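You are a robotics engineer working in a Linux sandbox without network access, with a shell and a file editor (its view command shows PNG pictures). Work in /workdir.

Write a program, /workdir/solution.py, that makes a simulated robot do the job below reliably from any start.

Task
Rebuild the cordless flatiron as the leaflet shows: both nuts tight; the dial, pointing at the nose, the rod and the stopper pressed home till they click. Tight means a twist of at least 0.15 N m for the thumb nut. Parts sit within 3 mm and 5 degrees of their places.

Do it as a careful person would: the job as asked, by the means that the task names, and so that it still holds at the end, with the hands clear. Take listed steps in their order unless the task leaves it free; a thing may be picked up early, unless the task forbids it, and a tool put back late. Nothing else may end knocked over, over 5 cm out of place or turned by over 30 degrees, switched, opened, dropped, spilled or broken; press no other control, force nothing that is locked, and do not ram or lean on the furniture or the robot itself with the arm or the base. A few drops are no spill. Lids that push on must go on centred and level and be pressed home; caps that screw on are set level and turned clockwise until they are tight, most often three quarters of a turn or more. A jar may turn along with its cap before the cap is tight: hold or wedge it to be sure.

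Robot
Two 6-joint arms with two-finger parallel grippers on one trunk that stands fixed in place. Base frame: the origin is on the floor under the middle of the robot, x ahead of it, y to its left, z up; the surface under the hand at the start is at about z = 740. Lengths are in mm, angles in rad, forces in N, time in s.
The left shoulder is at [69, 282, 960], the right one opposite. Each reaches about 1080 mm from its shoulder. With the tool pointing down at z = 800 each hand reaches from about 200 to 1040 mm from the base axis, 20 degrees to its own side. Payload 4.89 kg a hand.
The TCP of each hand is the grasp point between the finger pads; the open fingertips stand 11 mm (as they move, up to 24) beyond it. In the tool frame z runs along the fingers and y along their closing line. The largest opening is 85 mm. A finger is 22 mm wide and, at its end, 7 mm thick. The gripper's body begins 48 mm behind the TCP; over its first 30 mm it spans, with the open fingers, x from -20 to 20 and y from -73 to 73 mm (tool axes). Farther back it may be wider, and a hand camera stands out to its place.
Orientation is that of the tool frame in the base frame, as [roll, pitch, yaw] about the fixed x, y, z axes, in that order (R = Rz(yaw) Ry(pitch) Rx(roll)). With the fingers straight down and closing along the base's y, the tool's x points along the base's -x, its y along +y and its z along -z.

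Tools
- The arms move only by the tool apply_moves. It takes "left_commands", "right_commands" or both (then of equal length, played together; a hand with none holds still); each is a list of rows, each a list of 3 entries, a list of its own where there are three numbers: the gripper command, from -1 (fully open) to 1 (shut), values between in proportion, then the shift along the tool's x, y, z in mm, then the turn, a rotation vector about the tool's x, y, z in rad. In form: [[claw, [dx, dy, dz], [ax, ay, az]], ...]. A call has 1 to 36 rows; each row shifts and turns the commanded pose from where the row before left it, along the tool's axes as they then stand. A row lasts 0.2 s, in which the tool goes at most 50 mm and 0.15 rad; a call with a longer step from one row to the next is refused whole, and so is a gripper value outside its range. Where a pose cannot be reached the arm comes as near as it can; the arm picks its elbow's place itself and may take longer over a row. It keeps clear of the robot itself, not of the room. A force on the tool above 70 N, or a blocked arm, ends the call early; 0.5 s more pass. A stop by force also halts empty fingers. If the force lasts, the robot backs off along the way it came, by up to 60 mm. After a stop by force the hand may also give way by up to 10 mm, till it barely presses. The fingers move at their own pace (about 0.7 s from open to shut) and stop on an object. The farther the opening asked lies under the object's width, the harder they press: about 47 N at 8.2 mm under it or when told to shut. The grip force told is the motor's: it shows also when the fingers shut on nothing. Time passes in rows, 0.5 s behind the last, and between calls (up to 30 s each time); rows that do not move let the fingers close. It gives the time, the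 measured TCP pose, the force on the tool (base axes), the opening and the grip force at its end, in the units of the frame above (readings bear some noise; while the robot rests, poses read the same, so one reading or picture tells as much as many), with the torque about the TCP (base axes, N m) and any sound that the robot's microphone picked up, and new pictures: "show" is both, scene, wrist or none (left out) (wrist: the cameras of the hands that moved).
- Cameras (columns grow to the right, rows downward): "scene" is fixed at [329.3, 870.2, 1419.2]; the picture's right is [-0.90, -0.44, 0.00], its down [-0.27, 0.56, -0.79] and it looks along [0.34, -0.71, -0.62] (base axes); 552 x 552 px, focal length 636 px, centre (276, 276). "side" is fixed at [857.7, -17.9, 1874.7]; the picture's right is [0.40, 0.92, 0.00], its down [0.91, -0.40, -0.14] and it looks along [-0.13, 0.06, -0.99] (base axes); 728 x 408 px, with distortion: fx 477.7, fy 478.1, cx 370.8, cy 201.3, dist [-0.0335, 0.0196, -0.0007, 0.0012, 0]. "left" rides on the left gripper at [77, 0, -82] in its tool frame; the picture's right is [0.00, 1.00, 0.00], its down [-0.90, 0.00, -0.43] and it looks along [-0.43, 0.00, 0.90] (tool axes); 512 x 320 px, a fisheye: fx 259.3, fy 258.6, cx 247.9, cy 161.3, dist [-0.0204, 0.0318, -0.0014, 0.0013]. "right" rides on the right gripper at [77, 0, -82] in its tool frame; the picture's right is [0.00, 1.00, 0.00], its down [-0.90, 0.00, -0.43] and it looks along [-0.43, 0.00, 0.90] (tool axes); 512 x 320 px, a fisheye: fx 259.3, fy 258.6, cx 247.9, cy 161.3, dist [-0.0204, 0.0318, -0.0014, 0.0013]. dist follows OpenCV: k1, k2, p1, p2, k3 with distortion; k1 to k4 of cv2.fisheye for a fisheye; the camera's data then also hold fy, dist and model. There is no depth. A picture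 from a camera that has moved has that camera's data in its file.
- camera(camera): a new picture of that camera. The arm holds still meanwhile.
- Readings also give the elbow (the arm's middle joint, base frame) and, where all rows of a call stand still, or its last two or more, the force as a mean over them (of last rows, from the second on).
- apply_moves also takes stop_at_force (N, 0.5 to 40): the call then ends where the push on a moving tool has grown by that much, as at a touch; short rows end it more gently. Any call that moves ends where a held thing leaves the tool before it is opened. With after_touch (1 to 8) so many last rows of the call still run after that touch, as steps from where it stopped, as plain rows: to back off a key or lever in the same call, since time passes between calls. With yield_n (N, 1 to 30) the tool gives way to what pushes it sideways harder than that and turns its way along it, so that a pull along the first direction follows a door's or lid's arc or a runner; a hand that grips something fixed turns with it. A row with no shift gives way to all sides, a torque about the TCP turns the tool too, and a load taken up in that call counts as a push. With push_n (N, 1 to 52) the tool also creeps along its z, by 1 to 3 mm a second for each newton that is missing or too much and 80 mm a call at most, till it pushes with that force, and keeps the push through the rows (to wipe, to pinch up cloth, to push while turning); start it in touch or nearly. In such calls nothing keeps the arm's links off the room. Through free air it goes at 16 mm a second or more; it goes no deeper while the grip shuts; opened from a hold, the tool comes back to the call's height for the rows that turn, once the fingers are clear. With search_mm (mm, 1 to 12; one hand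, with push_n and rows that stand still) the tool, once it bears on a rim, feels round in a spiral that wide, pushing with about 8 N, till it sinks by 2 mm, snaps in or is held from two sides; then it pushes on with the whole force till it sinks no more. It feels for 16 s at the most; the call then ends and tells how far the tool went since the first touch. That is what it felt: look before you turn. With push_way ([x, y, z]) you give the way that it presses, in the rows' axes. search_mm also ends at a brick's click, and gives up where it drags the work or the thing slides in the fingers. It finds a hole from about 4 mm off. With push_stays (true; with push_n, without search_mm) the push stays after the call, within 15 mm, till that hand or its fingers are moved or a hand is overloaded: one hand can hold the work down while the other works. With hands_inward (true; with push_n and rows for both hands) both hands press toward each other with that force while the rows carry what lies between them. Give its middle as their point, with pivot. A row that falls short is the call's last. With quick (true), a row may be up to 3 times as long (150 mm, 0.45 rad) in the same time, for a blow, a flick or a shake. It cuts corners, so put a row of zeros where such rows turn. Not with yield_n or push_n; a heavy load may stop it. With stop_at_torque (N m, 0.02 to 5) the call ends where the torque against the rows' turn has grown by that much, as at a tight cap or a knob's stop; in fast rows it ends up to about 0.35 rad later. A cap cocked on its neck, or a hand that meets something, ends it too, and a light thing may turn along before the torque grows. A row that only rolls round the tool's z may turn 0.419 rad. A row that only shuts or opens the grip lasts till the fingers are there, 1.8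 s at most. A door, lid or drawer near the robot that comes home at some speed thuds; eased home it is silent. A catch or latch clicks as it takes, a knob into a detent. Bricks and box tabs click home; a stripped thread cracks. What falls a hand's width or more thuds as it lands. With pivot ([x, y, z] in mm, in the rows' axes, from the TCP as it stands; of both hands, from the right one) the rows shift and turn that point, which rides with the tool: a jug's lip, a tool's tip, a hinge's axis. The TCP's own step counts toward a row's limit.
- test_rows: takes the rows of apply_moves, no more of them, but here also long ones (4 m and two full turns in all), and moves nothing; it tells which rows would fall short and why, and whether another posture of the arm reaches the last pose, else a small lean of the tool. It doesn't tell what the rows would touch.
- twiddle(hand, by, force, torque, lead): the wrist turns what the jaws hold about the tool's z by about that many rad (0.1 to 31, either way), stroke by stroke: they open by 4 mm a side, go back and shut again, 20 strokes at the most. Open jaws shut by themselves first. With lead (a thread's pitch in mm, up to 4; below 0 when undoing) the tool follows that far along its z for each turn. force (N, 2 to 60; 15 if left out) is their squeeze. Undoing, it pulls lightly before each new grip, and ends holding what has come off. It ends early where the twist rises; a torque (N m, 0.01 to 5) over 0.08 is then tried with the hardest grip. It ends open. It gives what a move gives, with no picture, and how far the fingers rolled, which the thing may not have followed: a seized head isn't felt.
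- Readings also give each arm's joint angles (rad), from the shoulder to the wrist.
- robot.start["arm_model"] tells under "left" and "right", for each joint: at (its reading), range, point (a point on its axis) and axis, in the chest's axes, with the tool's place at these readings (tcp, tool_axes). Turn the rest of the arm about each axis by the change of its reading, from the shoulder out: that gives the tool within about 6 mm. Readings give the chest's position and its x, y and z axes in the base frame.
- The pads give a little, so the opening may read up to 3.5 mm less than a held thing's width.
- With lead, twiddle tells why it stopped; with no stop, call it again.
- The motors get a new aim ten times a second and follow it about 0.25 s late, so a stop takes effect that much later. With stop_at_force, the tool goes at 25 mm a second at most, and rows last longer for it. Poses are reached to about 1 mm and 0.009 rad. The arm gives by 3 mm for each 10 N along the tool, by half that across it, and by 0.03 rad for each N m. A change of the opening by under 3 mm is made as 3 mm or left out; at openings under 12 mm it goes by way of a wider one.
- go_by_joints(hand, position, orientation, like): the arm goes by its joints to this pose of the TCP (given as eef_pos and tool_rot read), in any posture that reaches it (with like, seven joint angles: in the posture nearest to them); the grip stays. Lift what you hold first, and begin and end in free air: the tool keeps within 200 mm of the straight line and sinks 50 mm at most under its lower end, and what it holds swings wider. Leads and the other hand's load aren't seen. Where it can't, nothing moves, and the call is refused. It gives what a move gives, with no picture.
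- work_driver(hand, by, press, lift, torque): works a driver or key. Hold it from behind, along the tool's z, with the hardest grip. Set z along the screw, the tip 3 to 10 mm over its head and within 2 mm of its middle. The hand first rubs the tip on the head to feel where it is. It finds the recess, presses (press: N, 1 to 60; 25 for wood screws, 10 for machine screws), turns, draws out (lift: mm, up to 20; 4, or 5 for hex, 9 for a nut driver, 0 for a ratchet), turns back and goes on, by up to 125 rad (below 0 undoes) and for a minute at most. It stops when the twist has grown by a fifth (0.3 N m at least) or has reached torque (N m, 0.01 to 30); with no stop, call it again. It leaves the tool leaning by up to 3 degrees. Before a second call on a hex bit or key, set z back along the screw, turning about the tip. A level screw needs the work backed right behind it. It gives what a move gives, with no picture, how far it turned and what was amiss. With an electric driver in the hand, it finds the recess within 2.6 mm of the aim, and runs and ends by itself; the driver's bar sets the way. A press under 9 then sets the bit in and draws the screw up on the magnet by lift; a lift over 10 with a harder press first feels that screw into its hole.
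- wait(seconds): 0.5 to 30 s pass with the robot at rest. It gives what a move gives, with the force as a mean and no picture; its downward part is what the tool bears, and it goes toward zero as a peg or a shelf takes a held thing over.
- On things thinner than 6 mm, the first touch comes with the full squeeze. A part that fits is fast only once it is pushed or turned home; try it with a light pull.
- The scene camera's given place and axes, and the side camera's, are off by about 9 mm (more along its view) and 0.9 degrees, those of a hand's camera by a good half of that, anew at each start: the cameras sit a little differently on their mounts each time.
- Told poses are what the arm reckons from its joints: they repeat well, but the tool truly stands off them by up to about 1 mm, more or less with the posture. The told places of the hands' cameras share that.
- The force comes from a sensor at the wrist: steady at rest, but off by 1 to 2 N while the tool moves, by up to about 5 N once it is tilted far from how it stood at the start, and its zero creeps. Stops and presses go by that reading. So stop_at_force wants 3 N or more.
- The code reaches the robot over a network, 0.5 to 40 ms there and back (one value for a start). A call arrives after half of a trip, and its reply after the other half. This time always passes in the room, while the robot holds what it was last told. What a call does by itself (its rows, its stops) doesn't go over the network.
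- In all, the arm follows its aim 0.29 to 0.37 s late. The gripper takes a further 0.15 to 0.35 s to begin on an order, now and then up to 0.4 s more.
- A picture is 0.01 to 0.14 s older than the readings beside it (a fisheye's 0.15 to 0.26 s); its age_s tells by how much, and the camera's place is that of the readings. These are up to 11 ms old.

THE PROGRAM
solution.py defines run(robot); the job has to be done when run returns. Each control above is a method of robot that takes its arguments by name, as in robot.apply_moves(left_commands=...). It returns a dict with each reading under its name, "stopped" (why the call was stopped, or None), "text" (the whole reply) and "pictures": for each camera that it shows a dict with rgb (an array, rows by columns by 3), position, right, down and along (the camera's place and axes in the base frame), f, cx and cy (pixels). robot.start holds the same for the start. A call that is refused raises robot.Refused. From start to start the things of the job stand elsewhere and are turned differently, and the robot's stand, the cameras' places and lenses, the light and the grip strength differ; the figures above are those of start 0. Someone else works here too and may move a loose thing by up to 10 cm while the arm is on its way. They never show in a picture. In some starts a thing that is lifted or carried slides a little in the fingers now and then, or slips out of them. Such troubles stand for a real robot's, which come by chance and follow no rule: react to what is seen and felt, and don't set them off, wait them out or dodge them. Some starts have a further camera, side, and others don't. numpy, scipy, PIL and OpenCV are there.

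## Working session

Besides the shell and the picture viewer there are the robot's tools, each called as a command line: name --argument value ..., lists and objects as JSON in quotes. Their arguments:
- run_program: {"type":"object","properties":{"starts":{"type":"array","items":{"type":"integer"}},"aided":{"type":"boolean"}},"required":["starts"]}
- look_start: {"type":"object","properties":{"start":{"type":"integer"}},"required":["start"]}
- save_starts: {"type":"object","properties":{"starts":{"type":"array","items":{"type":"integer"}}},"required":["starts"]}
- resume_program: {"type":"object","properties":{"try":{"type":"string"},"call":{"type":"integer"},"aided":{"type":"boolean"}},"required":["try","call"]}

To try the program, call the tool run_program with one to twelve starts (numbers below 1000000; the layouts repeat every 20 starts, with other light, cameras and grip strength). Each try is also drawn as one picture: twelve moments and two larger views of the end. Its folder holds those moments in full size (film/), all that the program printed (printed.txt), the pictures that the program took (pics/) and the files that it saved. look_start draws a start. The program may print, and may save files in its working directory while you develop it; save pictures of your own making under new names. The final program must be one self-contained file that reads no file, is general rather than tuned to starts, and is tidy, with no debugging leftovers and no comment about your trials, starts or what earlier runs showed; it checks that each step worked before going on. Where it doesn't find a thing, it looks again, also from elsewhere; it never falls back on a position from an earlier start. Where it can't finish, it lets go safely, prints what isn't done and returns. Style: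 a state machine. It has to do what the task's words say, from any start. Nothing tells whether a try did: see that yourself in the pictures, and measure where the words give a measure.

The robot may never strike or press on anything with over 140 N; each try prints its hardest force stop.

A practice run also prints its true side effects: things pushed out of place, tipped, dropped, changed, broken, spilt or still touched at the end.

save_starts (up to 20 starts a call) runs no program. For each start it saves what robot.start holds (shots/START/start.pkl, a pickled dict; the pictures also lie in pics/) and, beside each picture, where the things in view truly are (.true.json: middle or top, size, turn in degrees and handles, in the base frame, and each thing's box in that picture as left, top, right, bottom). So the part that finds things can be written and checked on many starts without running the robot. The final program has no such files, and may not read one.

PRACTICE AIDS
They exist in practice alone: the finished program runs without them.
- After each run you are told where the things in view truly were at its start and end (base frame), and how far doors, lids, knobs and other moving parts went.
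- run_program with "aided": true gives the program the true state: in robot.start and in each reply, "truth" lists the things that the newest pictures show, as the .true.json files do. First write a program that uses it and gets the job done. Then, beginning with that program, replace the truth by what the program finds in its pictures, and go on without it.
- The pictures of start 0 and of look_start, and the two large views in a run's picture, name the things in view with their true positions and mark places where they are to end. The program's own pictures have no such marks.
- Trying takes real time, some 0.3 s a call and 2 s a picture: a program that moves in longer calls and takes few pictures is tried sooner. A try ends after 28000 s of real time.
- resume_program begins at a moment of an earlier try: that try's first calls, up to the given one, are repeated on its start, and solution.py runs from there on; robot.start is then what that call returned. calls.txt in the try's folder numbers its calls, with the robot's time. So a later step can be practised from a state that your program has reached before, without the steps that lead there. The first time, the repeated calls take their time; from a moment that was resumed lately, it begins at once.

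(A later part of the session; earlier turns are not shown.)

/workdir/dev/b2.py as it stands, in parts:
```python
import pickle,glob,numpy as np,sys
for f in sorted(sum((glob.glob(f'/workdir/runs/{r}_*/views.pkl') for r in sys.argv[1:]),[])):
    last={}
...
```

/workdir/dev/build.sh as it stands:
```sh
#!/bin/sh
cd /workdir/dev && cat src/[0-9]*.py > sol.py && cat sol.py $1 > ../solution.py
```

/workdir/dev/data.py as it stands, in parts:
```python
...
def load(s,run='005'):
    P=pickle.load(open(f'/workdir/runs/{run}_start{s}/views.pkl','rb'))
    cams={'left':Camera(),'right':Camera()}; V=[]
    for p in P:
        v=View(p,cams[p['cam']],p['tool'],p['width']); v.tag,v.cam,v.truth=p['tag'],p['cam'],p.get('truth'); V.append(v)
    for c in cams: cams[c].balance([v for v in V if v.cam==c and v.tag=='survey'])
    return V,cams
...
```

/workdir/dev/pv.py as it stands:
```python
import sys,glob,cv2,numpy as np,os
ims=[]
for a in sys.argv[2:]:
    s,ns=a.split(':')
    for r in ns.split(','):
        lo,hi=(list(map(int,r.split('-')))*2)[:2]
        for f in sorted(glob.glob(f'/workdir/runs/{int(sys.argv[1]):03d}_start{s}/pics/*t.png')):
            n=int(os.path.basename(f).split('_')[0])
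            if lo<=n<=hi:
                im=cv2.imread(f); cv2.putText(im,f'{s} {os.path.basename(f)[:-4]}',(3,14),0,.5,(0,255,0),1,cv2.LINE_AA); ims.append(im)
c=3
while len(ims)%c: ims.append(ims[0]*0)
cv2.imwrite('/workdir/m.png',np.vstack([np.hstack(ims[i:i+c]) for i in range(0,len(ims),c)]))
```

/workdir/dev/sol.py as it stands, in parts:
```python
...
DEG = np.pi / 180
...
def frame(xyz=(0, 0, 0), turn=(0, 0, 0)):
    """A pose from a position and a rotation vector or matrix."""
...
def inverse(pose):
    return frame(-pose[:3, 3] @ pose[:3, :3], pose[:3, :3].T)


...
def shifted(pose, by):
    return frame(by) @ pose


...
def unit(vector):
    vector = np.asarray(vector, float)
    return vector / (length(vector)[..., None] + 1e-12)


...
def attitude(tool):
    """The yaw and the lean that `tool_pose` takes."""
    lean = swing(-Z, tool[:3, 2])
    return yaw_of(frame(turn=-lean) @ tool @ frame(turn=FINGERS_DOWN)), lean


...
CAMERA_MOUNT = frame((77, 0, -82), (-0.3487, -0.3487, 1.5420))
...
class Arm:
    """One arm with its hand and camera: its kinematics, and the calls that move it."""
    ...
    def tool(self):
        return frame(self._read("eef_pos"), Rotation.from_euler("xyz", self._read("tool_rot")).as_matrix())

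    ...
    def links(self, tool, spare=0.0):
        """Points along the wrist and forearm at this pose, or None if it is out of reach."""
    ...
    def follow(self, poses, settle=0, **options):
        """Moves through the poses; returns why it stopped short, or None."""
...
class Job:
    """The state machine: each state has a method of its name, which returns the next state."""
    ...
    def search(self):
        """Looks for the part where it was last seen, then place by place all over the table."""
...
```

View /workdir/m.png

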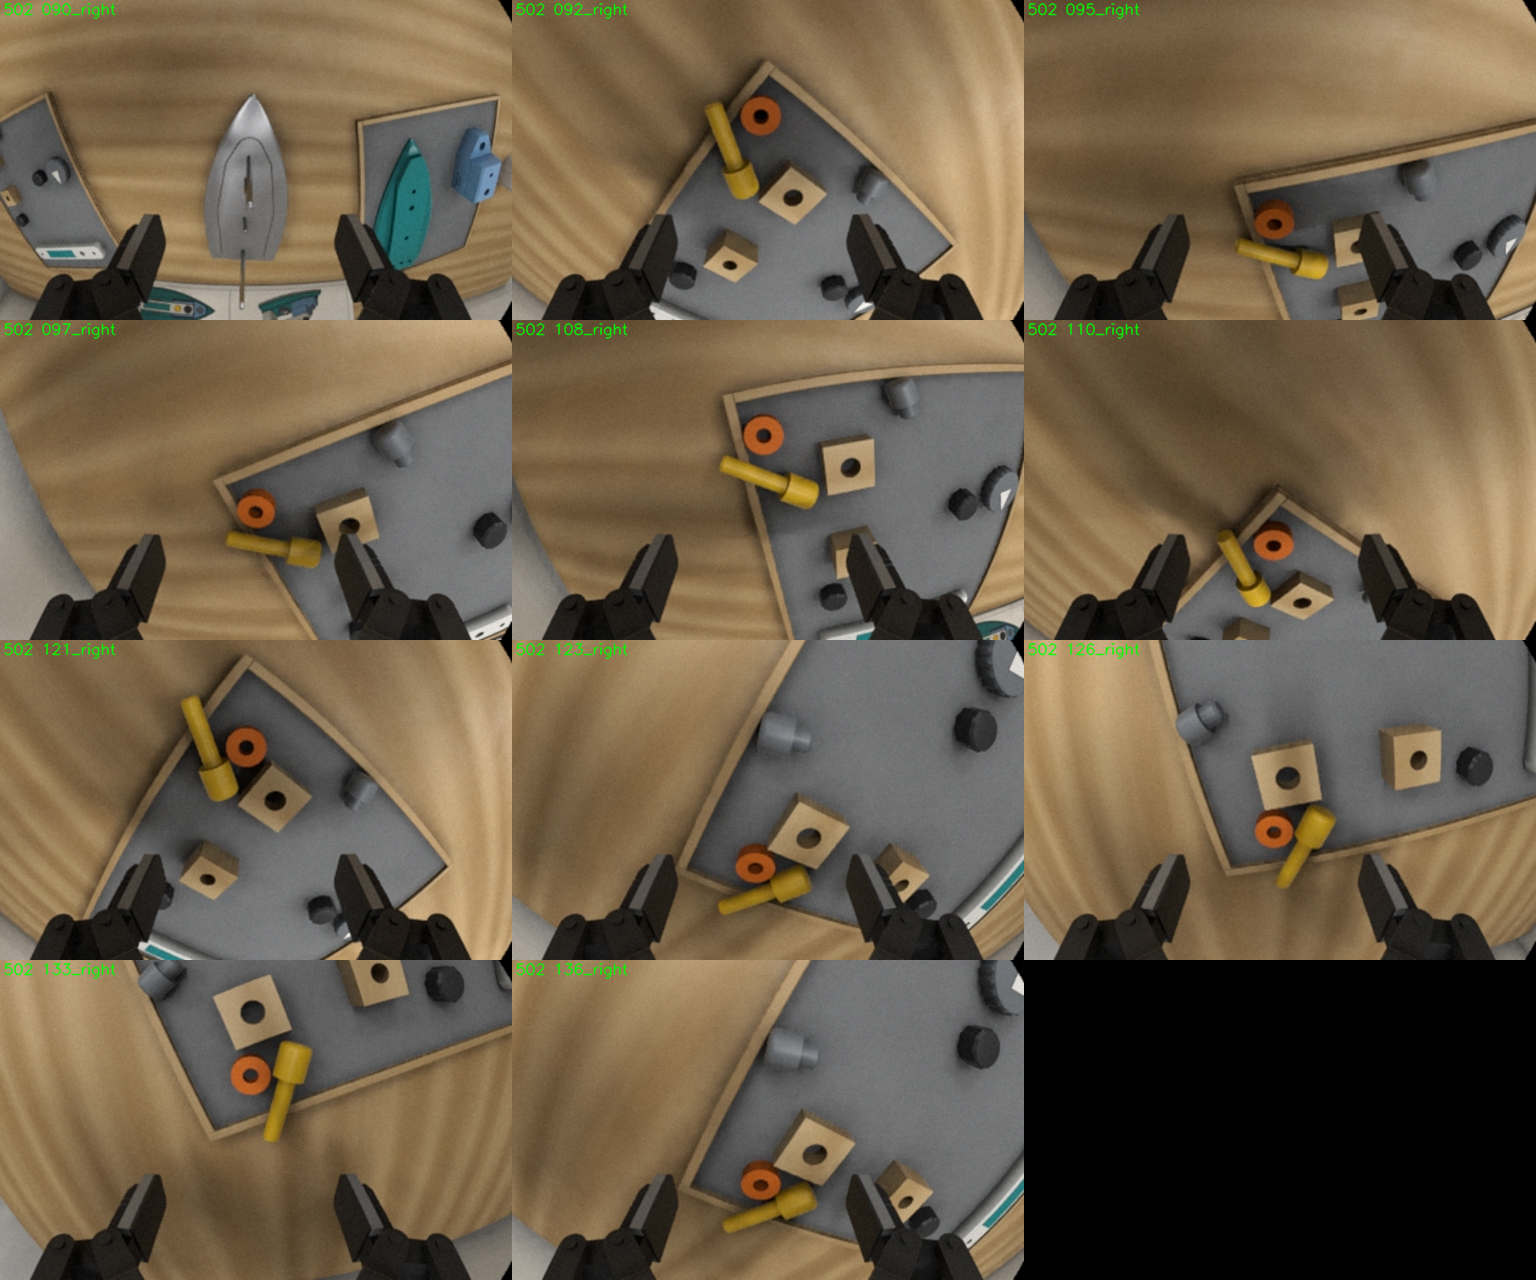

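```bash
cd /workdir/runs; python ../dev/pv.py 14 503:458-469 510:475-516
```

```text
(no output)
```

View /workdir/m.png

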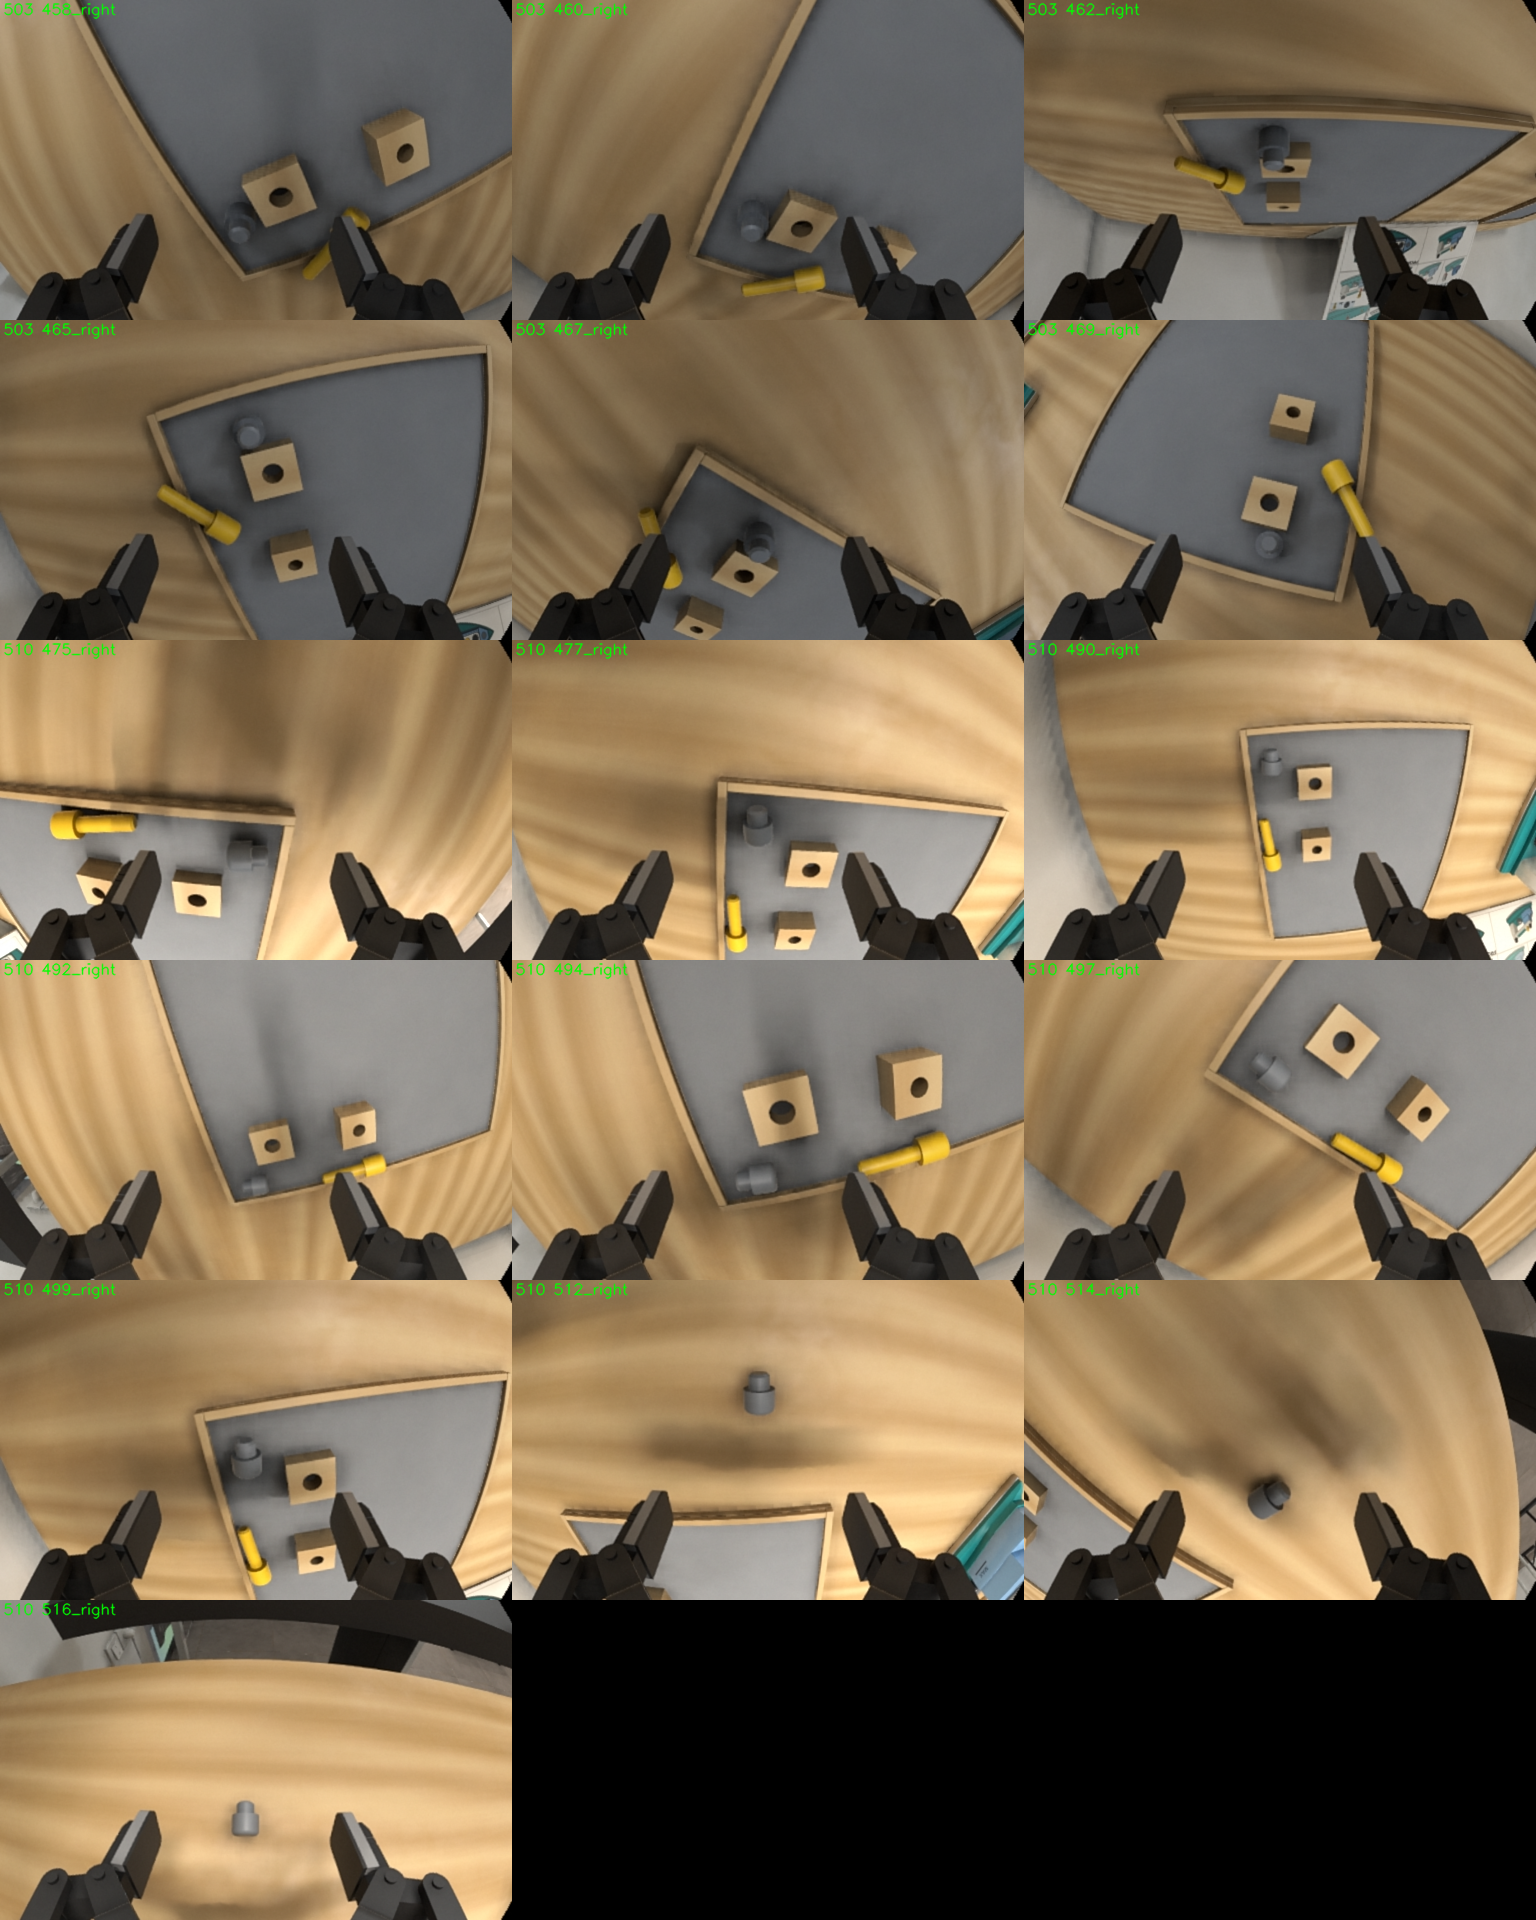

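```bash
cd /workdir/runs; python ../dev/pv.py 14 510:526-561,577-589; python - <<'E'
import json,numpy as np,sys,glob
sys.path.insert(0,'/workdir/dev')
from sol import *
np.set_printoptions(precision=1,suppress=True)
for s,lo in ((503,454),(510,512)):
  for f in sorted(glob.glob(f'/workdir/runs/014_start{s}/pics/*right.json')):
    if int(f.split('/')[-1][:3])>=lo:
        j=json.load(open(f)); T=frame(j['position'],np.array([j['right'],j['down'],j['along']]).T)@inverse(CAMERA_MOUNT)
        y,l=attitude(T); print(s,f.split('/')[-1][:3],T[:3,3],round(y/DEG),l/DEG)
E
```

```text
503 454 [692.8 -43.8 911.3] -100 [-0.2  0.   0. ]
503 456 [691.3   8.1 884.3] -50 [ 0.  -0.3  0. ]
503 458 [ 735.4 -391.8  793.2] -100 [-0.3 -0.1  0. ]
503 460 [ 723.7 -394.9  793. ] -50 [-0.  -0.1  0. ]
503 462 [ 715.8 -412.6  814.5] 15 [ 10.1 -38.5   0. ]
503 465 [ 773.7 -408.4  818.9] 0 [ 0.1  0.1 -0. ]
503 467 [ 723.  -418.2  793. ] 50 [ 0.1  0.1 -0. ]
503 469 [ 716.8 -413.5  813.8] -150 [ 22.5 -39.    0. ]
510 512 [ 454.1 -269.3  809.3] 0 [-0.1 -0.1  0. ]
510 514 [ 403.5 -279.   783.6] 50 [ 0.1 -0.   0. ]
510 516 [ 435.6 -268.6  802.5] 1 [-1. 52.  0.]
510 526 [ 506.2 -160.9  825.3] -1 [ -0.1 -40.1   0. ]
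510 528 [555.5 -91.4 905.9] -1 [ -0.1 -40.1   0. ]
510 530 [505.7  -1.3 870.2] -1 [ -0.4 -40.1   0. ]
510 540 [ 407.2 -269.   782.1] 0 [-0. 25.  0.]
510 542 [ 403.1 -278.2  781.8] 50 [-0.2 -0.   0. ]
510 544 [ 439.2 -268.9  804. ] 1 [-0.9 52.1  0. ]
510 551 [ 504.7 -161.3  824.9] 0 [  0.2 -39.6   0. ]
510 553 [554.4 -90.8 905.2] 0 [ -0.1 -40.    0. ]
510 559 [563.5  -1.7 863.2] 0 [-0.4  0.1  0. ]
510 561 [508.3  -2.  837.3] 0 [-0.4  0.   0. ]
510 564 [525.   -1.6 965.4] 0 [-0.4  0.   0. ]
510 566 [475.   54.4 854.1] -50 [-0.2 -0.   0. ]
510 568 [502.8  46.8 965.6] -50 [-0.2 -0.   0. ]
510 570 [453.5  -5.4 853.1] 50 [-0.2  0.2  0. ]
510 572 [344.5  12.1 811. ] 50 [-0.2  0.2  0. ]
510 574 [319.6 -33.7 784.9] 100 [-0.1 -0.1  0. ]
510 577 [293.4 -27.1 803.6] -166 [ 12.9 -50.3   0. ]
510 587 [308.9  21.2 810.3] 101 [-0.3 -0.2  0. ]
510 589 [308.7 -30.3 784.4] 50 [-0.1 -0.1  0. ]
510 601 [326.5  -5.1 810.6] 50 [-0.3  0.   0. ]
510 603 [301.9 -50.9 783.7] 100 [-0. -0.  0.]
510 605 [283.8 -35.8 803.4] -179 [  1.1 -51.9   0. ]
510 613 [300.6   6.2 811.1] 100 [-0.2 -0.3  0. ]
510 615 [299.9 -45.3 784.3] 50 [-0.1 -0.1  0. ]
510 628 [318.4 -19.7 810.6] 50 [-0.2 -0.1  0. ]
510 630 [293.  -64.8 784.1] 100 [-0.3 -0.3  0. ]
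510 632 [277.4 -49.9 803.4] 175 [ -5.2 -51.7   0. ]
510 642 [293.7 -10.6 811.4] 100 [-0.1 -0.1  0. ]
510 644 [293.  -62.3 784.6] 50 [-0.2 -0.3  0. ]
```

View /workdir/m.png

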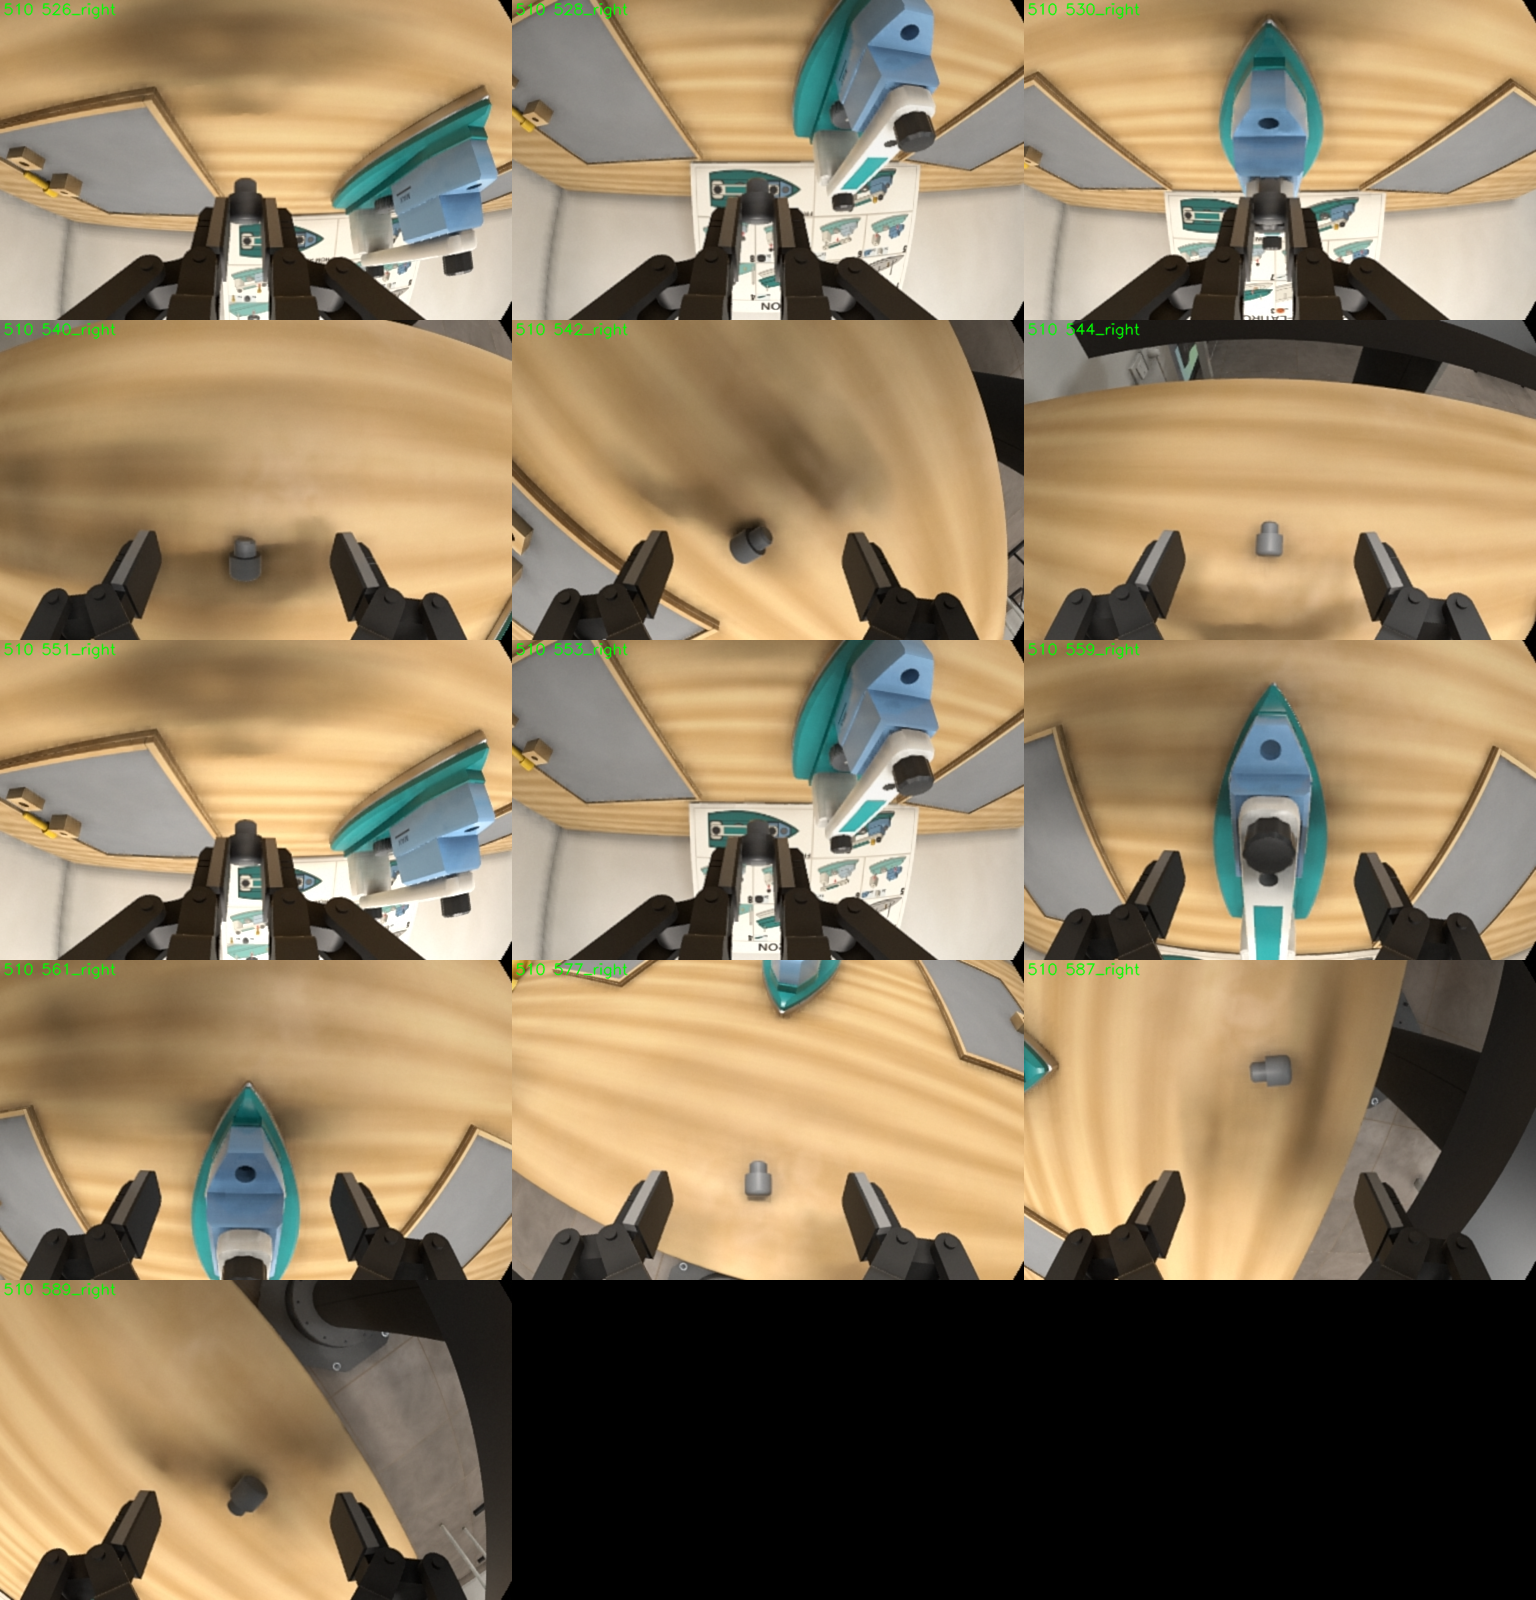

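```bash
cd /workdir/dev; cat > k1.py <<'E'
import json,numpy as np,sys,glob,pickle
from sol import *
np.set_printoptions(precision=2,suppress=True,linewidth=160)
class R: pass
r=R(); r.start=pickle.load(open(sorted(glob.glob('../shots/*/start.pkl'))[0],'rb')); r.Refused=Exception
j=Job(r); a=j.arm
print(np.array(r.start['arm_model']['right']['range']).tolist(), a.upper+a.fore, a.base, a.sideways,a.wrist,a.hand)
def joints(self,tool):
        heading = self.heading(tool)
        ahead, left = frame(turn=heading * Z)[:3, :2].T
        along = tool[:3, 2]
        wrist_axis = unit(np.cross(along, left))
        third = tool[:3, 3] - self.hand * along
        second = third - self.wrist * wrist_axis
        first = second - self.sideways * left
        out, up = (first - self.base) @ ahead, first[2] - self.base[2]
        span = np.hypot(out, up)
        elbow = np.arccos(np.clip((span ** 2 - self.upper ** 2 - self.fore ** 2) / (2 * self.upper * self.fore),-1,1))
        shoulder = np.arctan2(out, up) - np.arctan2(self.fore * np.sin(elbow), self.upper + self.fore * np.cos(elbow))
        pitch = shoulder + elbow + np.arctan2(wrist_axis[2], wrist_axis @ ahead)
        roll = np.arctan2(tool[:3, 1] @ wrist_axis, -tool[:3, 0] @ wrist_axis)
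        return np.array([heading,shoulder,elbow,pitch,along@left,roll,span])
if __name__=='__main__':
  for s,ns in ((503,(462,469)),(510,(516,526,577,605,632))):
   for n in ns:
        q=json.load(open(f'/workdir/runs/014_start{s}/pics/{n}_right.json')); T=frame(q['position'],np.array([q['right'],q['down'],q['along']]).T)@inverse(CAMERA_MOUNT)
        for dz in (-50,0,100): print(s,n,dz,joints(a,shifted(T,dz*Z)),a.links(shifted(T,dz*Z)) is not None)
E
python k1.py; sed -n 405,420p ../runs/014_start503/calls.txt | tr '\n' ';'; echo; grep -n camera ../runs/014_start510/calls.txt | tail -14 | head -4;  sed -n 535,562p ../runs/014_start510/calls.txt | tr '\n' ';'; grep -h "SETBACK" ../runs/01[0-3]_*/log.txt | sed -E 's/(gasket|skirt|dial|heel block|tank|handle|front nut|rear nut|stopper|rod|soleplate)/P/; s/left|right/S/' | cut -c1-130 | sort | uniq -c | sort -rn
```

```text
[[-2.96706, 2.96706], [-1.65806, 1.95477], [0.0, 0.0], [0.03491, 2.86234], [-1.15192, 4.76475], [-2.96706, 2.96706], [-3.05433, 3.05433]] 816.995806139329 [  59.9 -420.1  960. ] 134.01996 99.98750617250184 242.10281
503 462 -50 [ -0.33   0.76   2.09   3.45   0.36  -0.48 412.18] True
503 462 0 [ -0.33   0.63   2.1    3.34   0.36  -0.48 407.12] True
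503 462 100 [ -0.33   0.4    2.08   3.08   0.36  -0.48 415.28] True
503 469 -50 [ -0.42   0.79   2.07   3.39   0.57   2.37 417.72] True
503 469 0 [ -0.42   0.66   2.09   3.28   0.57   2.37 411.57] True
503 469 100 [ -0.42   0.42   2.07   3.03   0.57   2.37 417.38] True
510 516 -50 [  0.04   0.68   1.79   1.57   0.01   0.02 510.67] True
510 516 0 [  0.04   0.59   1.78   1.47   0.01   0.02 515.1 ] True
510 516 100 [  0.04   0.44   1.71   1.24   0.01   0.02 537.96] True
510 526 -50 [  0.38   0.68   2.41   3.76  -0.24   0.3  293.33] True
510 526 0 [  0.38   0.5    2.43   3.6   -0.24   0.3  287.08] True
510 526 100 [  0.38   0.18   2.39   3.23  -0.24   0.3  300.25] True
510 577 -50 [  1.04   0.92   2.45   4.11  -0.56  -2.59 277.42] True
510 577 0 [  1.04   0.73   2.5    3.97  -0.56  -2.59 258.95] True
510 577 100 [  1.04   0.33   2.53   3.59  -0.56  -2.59 249.47] True
510 605 -50 [  1.12   0.84   2.42   3.78  -0.7   -2.26 291.09] True
510 605 0 [  1.12   0.66   2.46   3.64  -0.7   -2.26 276.66] True
510 605 100 [  1.12   0.3    2.46   3.28  -0.7   -2.26 274.14] True
510 632 -50 [  1.15   0.8    2.42   3.61  -0.75  -2.07 289.68] True
510 632 0 [  1.15   0.62   2.45   3.46  -0.75  -2.07 277.35] True
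510 632 100 [  1.15   0.26   2.45   3.09  -0.75  -2.07 279.18] True
405 974.9 s apply_moves;406 974.9 s camera;407 979.0 s apply_moves;408 979.0 s camera;409 981.9 s apply_moves;410 982.0 s camera;411 993.8 s apply_moves;412 993.8 s camera;413 995.5 s apply_moves;414 997.9 s apply_moves;415 998.0 s camera;416 1000.5 s apply_moves;417 1000.5 s camera;418 1010.4 s apply_moves;419 1010.4 s camera;420 1012.5 s apply_moves;
521:521 1161.4 s camera
523:523 1167.0 s camera
533:533 1180.6 s camera
535:535 1183.2 s camera
535 1183.2 s camera;536 1186.1 s apply_moves;537 1187.8 s apply_moves;538 1188.8 s apply_moves;539 1189.7 s apply_moves;540 1190.6 s apply_moves;541 1192.7 s apply_moves;542 1195.4 s apply_moves;543 1196.3 s apply_moves;544 1197.6 s apply_moves;545 1199.3 s apply_moves;546 1200.7 s apply_moves;547 1200.7 s camera;548 1203.3 s apply_moves;549 1203.3 s camera;550 1208.9 s apply_moves;551 1208.9 s camera;552 1210.6 s apply_moves;553 1211.5 s apply_moves;554 1212.4 s apply_moves;555 1214.3 s apply_moves;556 1215.7 s apply_moves;557 1217.2 s apply_moves;558 1221.0 s apply_moves;559 1221.0 s camera;560 1223.6 s apply_moves;561 1223.6 s camera;562 1226.7 s apply_moves;    213   SETBACK find (missing)
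     31   SETBACK mount the P has slid in the fingers
     21   SETBACK grip the fingers cannot get at the P
     21   SETBACK check the P does not show on the iron
     16   SETBACK grip the fingers met something on their way to the P
     14   SETBACK plan the fingers cannot get at the P
     12   SETBACK grip the P has moved
     12   SETBACK grip the P did not come up
     12   SETBACK finish GIVEN UP
     11   SETBACK check the iron is not where it was
     10   SETBACK mount the P did not go down into its place
      9   SETBACK mount the S arm stopped on its way: stopped in row 5 (right hand): the held thing left the tool; the commanded pose is n
      6   SETBACK search the P is nowhere to be seen
      3   SETBACK set_down the S arm stopped on its way: stopped in row 5 (right hand): the held thing left the tool; the commanded pose i
      3   SETBACK mount the S arm stopped on its way: stopped in row 6 (left hand): the held thing left the tool; the commanded pose is no
      3   SETBACK mount the S arm stopped on its way: stopped in row 4 (left hand): the held thing left the tool; the commanded pose is no
      3   SETBACK grip the fingers did not close on the P
      2   SETBACK mount the S arm stopped on its way: stopped in row 8 (right hand): the held thing left the tool; the commanded pose is n
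      2   SETBACK mount the S arm stopped on its way: stopped in row 7 (right hand): the held thing left the tool; the commanded pose is n
      2   SETBACK mount the S arm stopped on its way: stopped in row 6 (right hand): the held thing left the tool; the commanded pose is n
      2   SETBACK mount the S arm stopped on its way: stopped in row 5 (left hand): the held thing left the tool; the commanded pose is no
      2   SETBACK mount the S arm stopped on its way: DROPPED at [  27. -160.   74.]
      2   SETBACK mount the P has slipped out of the fingers
      1   SETBACK set_down the S arm stopped on its way: stopped in row 7 (right hand): the held thing left the tool; the commanded pose i
      1   SETBACK set_down the S arm stopped on its way: stopped in row 6 (right hand): the held thing left the tool; the commanded pose i
      1   SETBACK set_down the S arm stopped on its way: stopped in row 6 (left hand): the held thing left the tool; the commanded pose is
      1   SETBACK mount the S arm stopped on its way: stopped in row 9 (left hand): the held thing left the tool; the commanded pose is no
      1   SETBACK mount the S arm stopped on its way: stopped in row 8 (left hand): the held thing left the tool; the commanded pose is no
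      1   SETBACK mount the S arm stopped on its way: stopped in row 7 (left hand): the held thing left the tool; the commanded pose is no
      1   SETBACK mount the S arm stopped on its way: stopped in row 14 (right hand): the held thing left the tool; the commanded pose is 
      1   SETBACK mount the S arm stopped on its way: DROPPED at [219. 401. 129.]
      1   SETBACK mount the S arm stopped on its way: DROPPED at [161. 350. 131.]
      1   SETBACK mount the S arm stopped on its way: DROPPED at [153. 187. 100.]
      1   SETBACK mount the S arm stopped on its way: DROPPED at [152. 203. 126.]
      1   SETBACK mount the S arm stopped on its way: DROPPED at [151. 160.  96.]
      1   SETBACK mount the S arm stopped on its way: DROPPED at [148. -89. 157.]
      1   SETBACK mount the S arm stopped on its way: DROPPED at [148.  -0. 150.]
      1   SETBACK mount the S arm stopped on its way: DROPPED at [147. -90. 157.]
      1   SETBACK mount the S arm stopped on its way: DROPPED at [147.  -0. 152.]
      1   SETBACK mount the S arm stopped on its way: DROPPED at [147.  -0. 150.]
      1   SETBACK mount the S arm stopped on its way: DROPPED at [139. 465.  76.]
      1   SETBACK mount the S arm stopped on its way: DROPPED at [134. -43. 176.]
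      1   SETBACK mount the S arm stopped on its way: DROPPED at [128. -89. 155.]
      1   SETBACK mount the S arm stopped on its way: DROPPED at [107. 306.  87.]
      1   SETBACK mount the S arm stopped on its way: DROPPED at [101. 132. 175.]
      1   SETBACK mount the S arm stopped on its way: DROPPED at [-47.   0. 131.]
      1   SETBACK mount the S arm stopped on its way: DROPPED at [-36. -91. 196.]
      1   SETBACK mount the S arm stopped on its way: DROPPED at [ 99. 285. 136.]
      1   SETBACK mount the S arm stopped on its way: DROPPED at [ 95. 129. 175.]
      1   SETBACK mount the S arm stopped on its way: DROPPED at [ 88.  -0. 119.]
      1   SETBACK mount the S arm stopped on its way: DROPPED at [ 86.  -1. 119.]
      1   SETBACK mount the S arm stopped on its way: DROPPED at [ 74.  -0. 176.]
      1   SETBACK mount the S arm stopped on its way: DROPPED at [ 73.  -0. 150.]
      1   SETBACK mount the S arm stopped on its way: DROPPED at [ 71. -42. 176.]
      1   SETBACK mount the S arm stopped on its way: DROPPED at [ 69. 159.  82.]
      1   SETBACK mount the S arm stopped on its way: DROPPED at [ 68. 160.  81.]
      1   SETBACK mount the S arm stopped on its way: DROPPED at [ 67.   1. 156.]
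      1   SETBACK mount the S arm stopped on its way: DROPPED at [ 66.  -1. 155.]
      1   SETBACK mount the S arm stopped on its way: DROPPED at [ 65. 168. 169.]
      1   SETBACK mount the S arm stopped on its way: DROPPED at [ 65. 160.  82.]
      1   SETBACK mount the S arm stopped on its way: DROPPED at [ 63. 307.  85.]
      1   SETBACK mount the S arm stopped on its way: DROPPED at [ 60. 169. 169.]
      1   SETBACK mount the S arm stopped on its way: DROPPED at [ 58. 170. 170.]
      1   SETBACK mount the S arm stopped on its way: DROPPED at [ 55. 170. 171.]
      1   SETBACK mount the S arm stopped on its way: DROPPED at [ 53. 172. 170.]
      1   SETBACK mount the S arm stopped on its way: DROPPED at [ 53. 170. 170.]
      1   SETBACK mount the S arm stopped on its way: DROPPED at [ 52. 159.  82.]
      1   SETBACK mount the S arm stopped on its way: DROPPED at [ 35. -90. 155.]
      1   SETBACK mount the S arm stopped on its way: DROPPED at [ 24. -33. 176.]
      1   SETBACK mount the S arm stopped on its way: DROPPED at [ 21. -35. 176.]
      1   SETBACK mount the S arm stopped on its way: DROPPED at [ 183. -238.   74.]
      1   SETBACK mount the S arm stopped on its way: DROPPED at [ 166. -134.   70.]
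      1   SETBACK mount the S arm stopped on its way: DROPPED at [ 150. -160.   77.]
      1   SETBACK mount the S arm stopped on its way: DROPPED at [ 15. 404. 126.]
      1   SETBACK mount the S arm stopped on its way: DROPPED at [ 148. -160.   78.]
      1   SETBACK mount the S arm stopped on its way: DROPPED at [ 147. -159.   78.]
      1   SETBACK mount the S arm stopped on its way: DROPPED at [ 147. -159.   77.]
      1   SETBACK mount the S arm stopped on its way: DROPPED at [ 146. -229.   70.]
      1   SETBACK mount the S arm stopped on its way: DROPPED at [ 134. -132.  154.]
      1   SETBACK mount the S arm stopped on its way: DROPPED at [ 133. -238.   80.]
      1   SETBACK mount the S arm stopped on its way: DROPPED at [ 13.  -1. 181.]
      1   SETBACK mount the S arm stopped on its way: DROPPED at [ 13.   0. 180.]
      1   SETBACK mount the S arm stopped on its way: DROPPED at [ 114. -195.   74.]
      1   SETBACK mount the S arm stopped on its way: DROPPED at [ 113. -231.   79.]
      1   SETBACK mount the S arm stopped on its way: DROPPED at [ 113. -192.   73.]
      1   SETBACK mount the S arm stopped on its way: DROPPED at [ 111. -183.   76.]
      1   SETBACK mount the S arm stopped on its way: DROPPED at [ -76. -218.   67.]
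      1   SETBACK mount the S arm stopped on its way: DROPPED at [ -50. -160.   85.]
      1   SETBACK mount the S arm stopped on its way: DROPPED at [ -50. -143.   98.]
      1   SETBACK mount the S arm stopped on its way: DROPPED at [ -46. -180.   76.]
      1   SETBACK mount the S arm stopped on its way: DROPPED at [ -39. -181.   77.]
      1   SETBACK mount the S arm stopped on its way: DROPPED at [ -1.  -0. 151.]
      1   SETBACK mount the S arm stopped on its way: DROPPED at [  97. -247.   78.]
      1   SETBACK mount the S arm stopped on its way: DROPPED at [  95. -170.   74.]
      1   SETBACK mount the S arm stopped on its way: DROPPED at [  92. -172.   72.]
      1   SETBACK mount the S arm stopped on its way: DROPPED at [  88. -160.   75.]
      1   SETBACK mount the S arm stopped on its way: DROPPED at [  87. -168.   72.]
      1   SETBACK mount the S arm stopped on its way: DROPPED at [  84. -194.   73.]
      1   SETBACK mount the S arm stopped on its way: DROPPED at [  79. -159.   73.]
      1   SETBACK mount the S arm stopped on its way: DROPPED at [  77. -161.   76.]
      1   SETBACK mount the S arm stopped on its way: DROPPED at [  74. -159.   75.]
      1   SETBACK mount the S arm stopped on its way: DROPPED at [  73. -160.   76.]
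      1   SETBACK mount the S arm stopped on its way: DROPPED at [  71. -270.   73.]
      1   SETBACK mount the S arm stopped on its way: DROPPED at [  71. -161.   77.]
      1   SETBACK mount the S arm stopped on its way: DROPPED at [  71. -159.   76.]
      1   SETBACK mount the S arm stopped on its way: DROPPED at [  5. 160.  89.]
      1   SETBACK mount the S arm stopped on its way: DROPPED at [  5. 160.  88.]
      1   SETBACK mount the S arm stopped on its way: DROPPED at [  5.  -1. 162.]
      1   SETBACK mount the S arm stopped on its way: DROPPED at [  4. 159.  88.]
      1   SETBACK mount the S arm stopped on its way: DROPPED at [  37. -199.   87.]
      1   SETBACK mount the S arm stopped on its way: DROPPED at [  33. -190.   88.]
      1   SETBACK mount the S arm stopped on its way: DROPPED at [  30. -160.   75.]
      1   SETBACK mount the S arm stopped on its way: DROPPED at [  29. -159.   75.]
      1   SETBACK mount the S arm stopped on its way: DROPPED at [  28. -160.   76.]
      1   SETBACK mount the S arm stopped on its way: DROPPED at [  28. -160.   74.]
      1   SETBACK mount the S arm stopped on its way: DROPPED at [  26. -160.   75.]
      1   SETBACK mount the S arm stopped on its way: DROPPED at [  25. -364.   80.]
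      1   SETBACK mount the S arm stopped on its way: DROPPED at [  24. -160.   75.]
      1   SETBACK mount the S arm stopped on its way: DROPPED at [  21. -189.   75.]
      1   SETBACK mount the S arm stopped on its way: DROPPED at [  -3. -202.   99.]
      1   SETBACK mount the S arm stopped on its way: DROPPED at [  -3. -160.   76.]
      1   SETBACK mount the S arm stopped on its way: DROPPED at [  -1. -159.   77.]
      1   SETBACK mount the S arm stopped on its way: DROPPED at [   9. -164.  110.]
      1   SETBACK mount the S arm stopped on its way: DROPPED at [   5. -159.   77.]
      1   SETBACK mount the S arm stopped on its way: DROPPED at [   2. -160.   77.]
```

```bash
cd /workdir/dev; cat > k2.py <<'E'
from k1 import *
import re
rows=[]
for f in sorted(glob.glob('../runs/0*/views.pkl')):
    try: P=pickle.load(open(f,'rb'))
    except Exception: continue
    L=open(f.replace('views.pkl','log.txt')).read()
    for p in P:
        if p.get('state')=='grip':
            q=joints(j.arms[p['cam']=='right'],p['tool'])
            m=re.search(r'\[(%s)\] t=\S+ cpu=\S+ GRIP(.*?)\n\['%'|'.join(str(p['n']-k) for k in (2,3,4)),L,re.S)
            sb=re.findall(r'SETBACK grip (.*)',m.group(2)) if m else ['?']
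            if abs(q[4])>0.5 or abs(q[5])>2.2: rows.append((abs(q[4]),f[8:20],p['n'],p['name'],q[3:],sb))
for r in sorted(rows,key=lambda r:-r[0])[:40]: print(*r[1:])
E
python k2.py | cut -c1-150
```

```text
[[-2.96706, 2.96706], [-1.65806, 1.95477], [0.0, 0.0], [0.03491, 2.86234], [-1.15192, 4.76475], [-2.96706, 2.96706], [-3.05433, 3.05433]] 816.99580613Traceback (most recent call last):
  File "/workdir/dev/k2.py", line 7, in <module>
    L=open(f.replace('views.pkl','log.txt')).read()
      ~~~~^^^^^^^^^^^^^^^^^^^^^^^^^^^^^^^^^^
FileNotFoundError: [Errno 2] No such file or directory: '../runs/002_start7/log.txt'
```

```bash
cd /workdir/dev; cat > probe.py <<'E'

import re
def run(robot):
    np.set_printoptions(precision=2,suppress=True,linewidth=200)
    def show(tag,r): print(tag,r['right_eef_pos'],r['right_joint angles'],r['right_force'],[l[:330] for l in r['text'].split('\n') if not re.match(r'(time|left_|right_|chest|truth)',l)])
    show('start',robot.start)
    a=Arm.__new__(Arm); a.robot,a.side,a.reading,a.opening,a.clicked=robot,'right',robot.start,36,False; a.aim=a.tool
    for k in range(2):
        a.follow([shifted(a.aim,-z*Z) for z in (5,10,15)],stop_at_force=7); show('lower',a.reading)
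    for k in range(4):
        a.follow([shifted(a.aim,z*Z) for z in (20,40,60)]); show('rise',a.reading)
    r=robot.go_by_joints(hand='right',position=[540,-300,1040],orientation=[np.pi,0,np.pi],like=[0.265, 0.105, 0.0, 1.581, 1.688, 1.571, 0.265]); show('joints',r)
E
sh build.sh probe.py
```

```text
(no output)
```

resume_program --try "014_start503" --call 424 --aided true

```text
start 503: the program ran to its end; ended at 1027 s after 7 calls; force stops 0; side effects: none; picture: runs/015_start503/film.png
truly, at the start (base frame, mm): soleplate middle [786.0, -41.0, 795.0], turned -12.0 degrees; steam gasket middle [720.0, -266.0, 751.0], turned -74.0 degrees; iron skirt middle [844.0, 261.0, 759.0], turned 12.0 degrees; water tank middle [755.0, 360.0, 773.0], turned 12.0 degrees; heel block middle [740.0, 475.0, 767.0], turned 39.0 degrees; iron handle middle [932.0, -278.0, 754.0], turned -74.0 degrees; thermostat dial middle [803.0, -320.0, 752.0], turned -53.0 degrees; thumb nut middle [698.0, -183.0, 748.0], turned 84.0 degrees; thumb nut middle [996.0, -239.0, 748.0], turned 10.0 degrees; anti-scale rod middle [786.0, -439.0, 756.0], turned 58.0 degrees; filler stopper middle [731.0, -405.0, 757.0], turned 118.0 degrees
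truly, at the end (base frame, mm): soleplate middle [601.0, 0.0, 795.0], turned -1.0 degrees; steam gasket middle [582.0, 1.0, 755.0], turned -57.0 degrees; iron skirt middle [602.0, 0.0, 763.0], turned -1.0 degrees; water tank middle [551.0, 0.0, 797.0], turned -1.0 degrees; heel block middle [700.0, -1.0, 797.0], turned -1.0 degrees; iron handle middle [627.0, 0.0, 833.0], turned 0.0 degrees; thermostat dial middle [640.0, 0.0, 777.0], turned 0.0 degrees; thumb nut middle [553.0, 1.0, 849.0], turned 110.0 degrees; thumb nut middle [700.0, -1.0, 849.0], turned -100.0 degrees; anti-scale rod middle [786.0, -439.0, 756.0], turned 72.0 degrees; filler stopper middle [731.0, -405.0, 757.0], turned 118.0 degrees; fittings tray middle [835.0, -305.0, 753.0], turned -74.0 degrees
start [718.6, -415.6, 805.6] [-0.449, 0.667, 0.0, 2.04, 3.1, 0.873, 2.142] [-0.7, -1.0, -1.4] ["right joints allow a turn about the tool's z of: [0.873, -5.061]"]
lower [718.3, -415.8, 791.1] [-0.45, 0.702, 0.0, 2.039, 3.133, 0.871, 2.14] [-0.3, -1.6, -1.5] ["right joints allow a turn about the tool's z of: [0.873, -5.061]"]
lower [718.1, -415.8, 776.1] [-0.45, 0.738, 0.0, 2.035, 3.166, 0.871, 2.14] [0.2, -1.2, -1.3] ["right joints allow a turn about the tool's z of: [0.873, -5.061]"]
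rise [718.3, -416.3, 835.4] [-0.45, 0.597, 0.0, 2.042, 3.03, 0.871, 2.14] [0.4, -1.8, -1.8] ["right joints allow a turn about the tool's z of: [0.873, -5.061]"]
rise [718.3, -416.2, 895.2] [-0.45, 0.464, 0.0, 2.026, 2.883, 0.871, 2.14] [-0.2, -1.4, -1.8] ["right joints allow a turn about the tool's z of: [0.873, -5.061]"]
rise [718.7, -417.1, 955.5] [-0.45, 0.347, 0.0, 1.986, 2.724, 0.871, 2.138] [-0.1, -1.1, -1.7] ["right joints allow a turn about the tool's z of: [0.873, -5.061]"]
rise [719.2, -417.2, 1014.7] [-0.45, 0.255, 0.0, 1.923, 2.569, 0.871, 2.138] [-0.6, -0.9, -1.7] ["right joints allow a turn about the tool's z of: [0.873, -5.061]"]
joints [539.7, -299.8, 1040.3] [-0.028, -0.005, 0.0, 1.841, 1.836, 1.573, -0.024] [0.3, 0.1, 0.4] []
```

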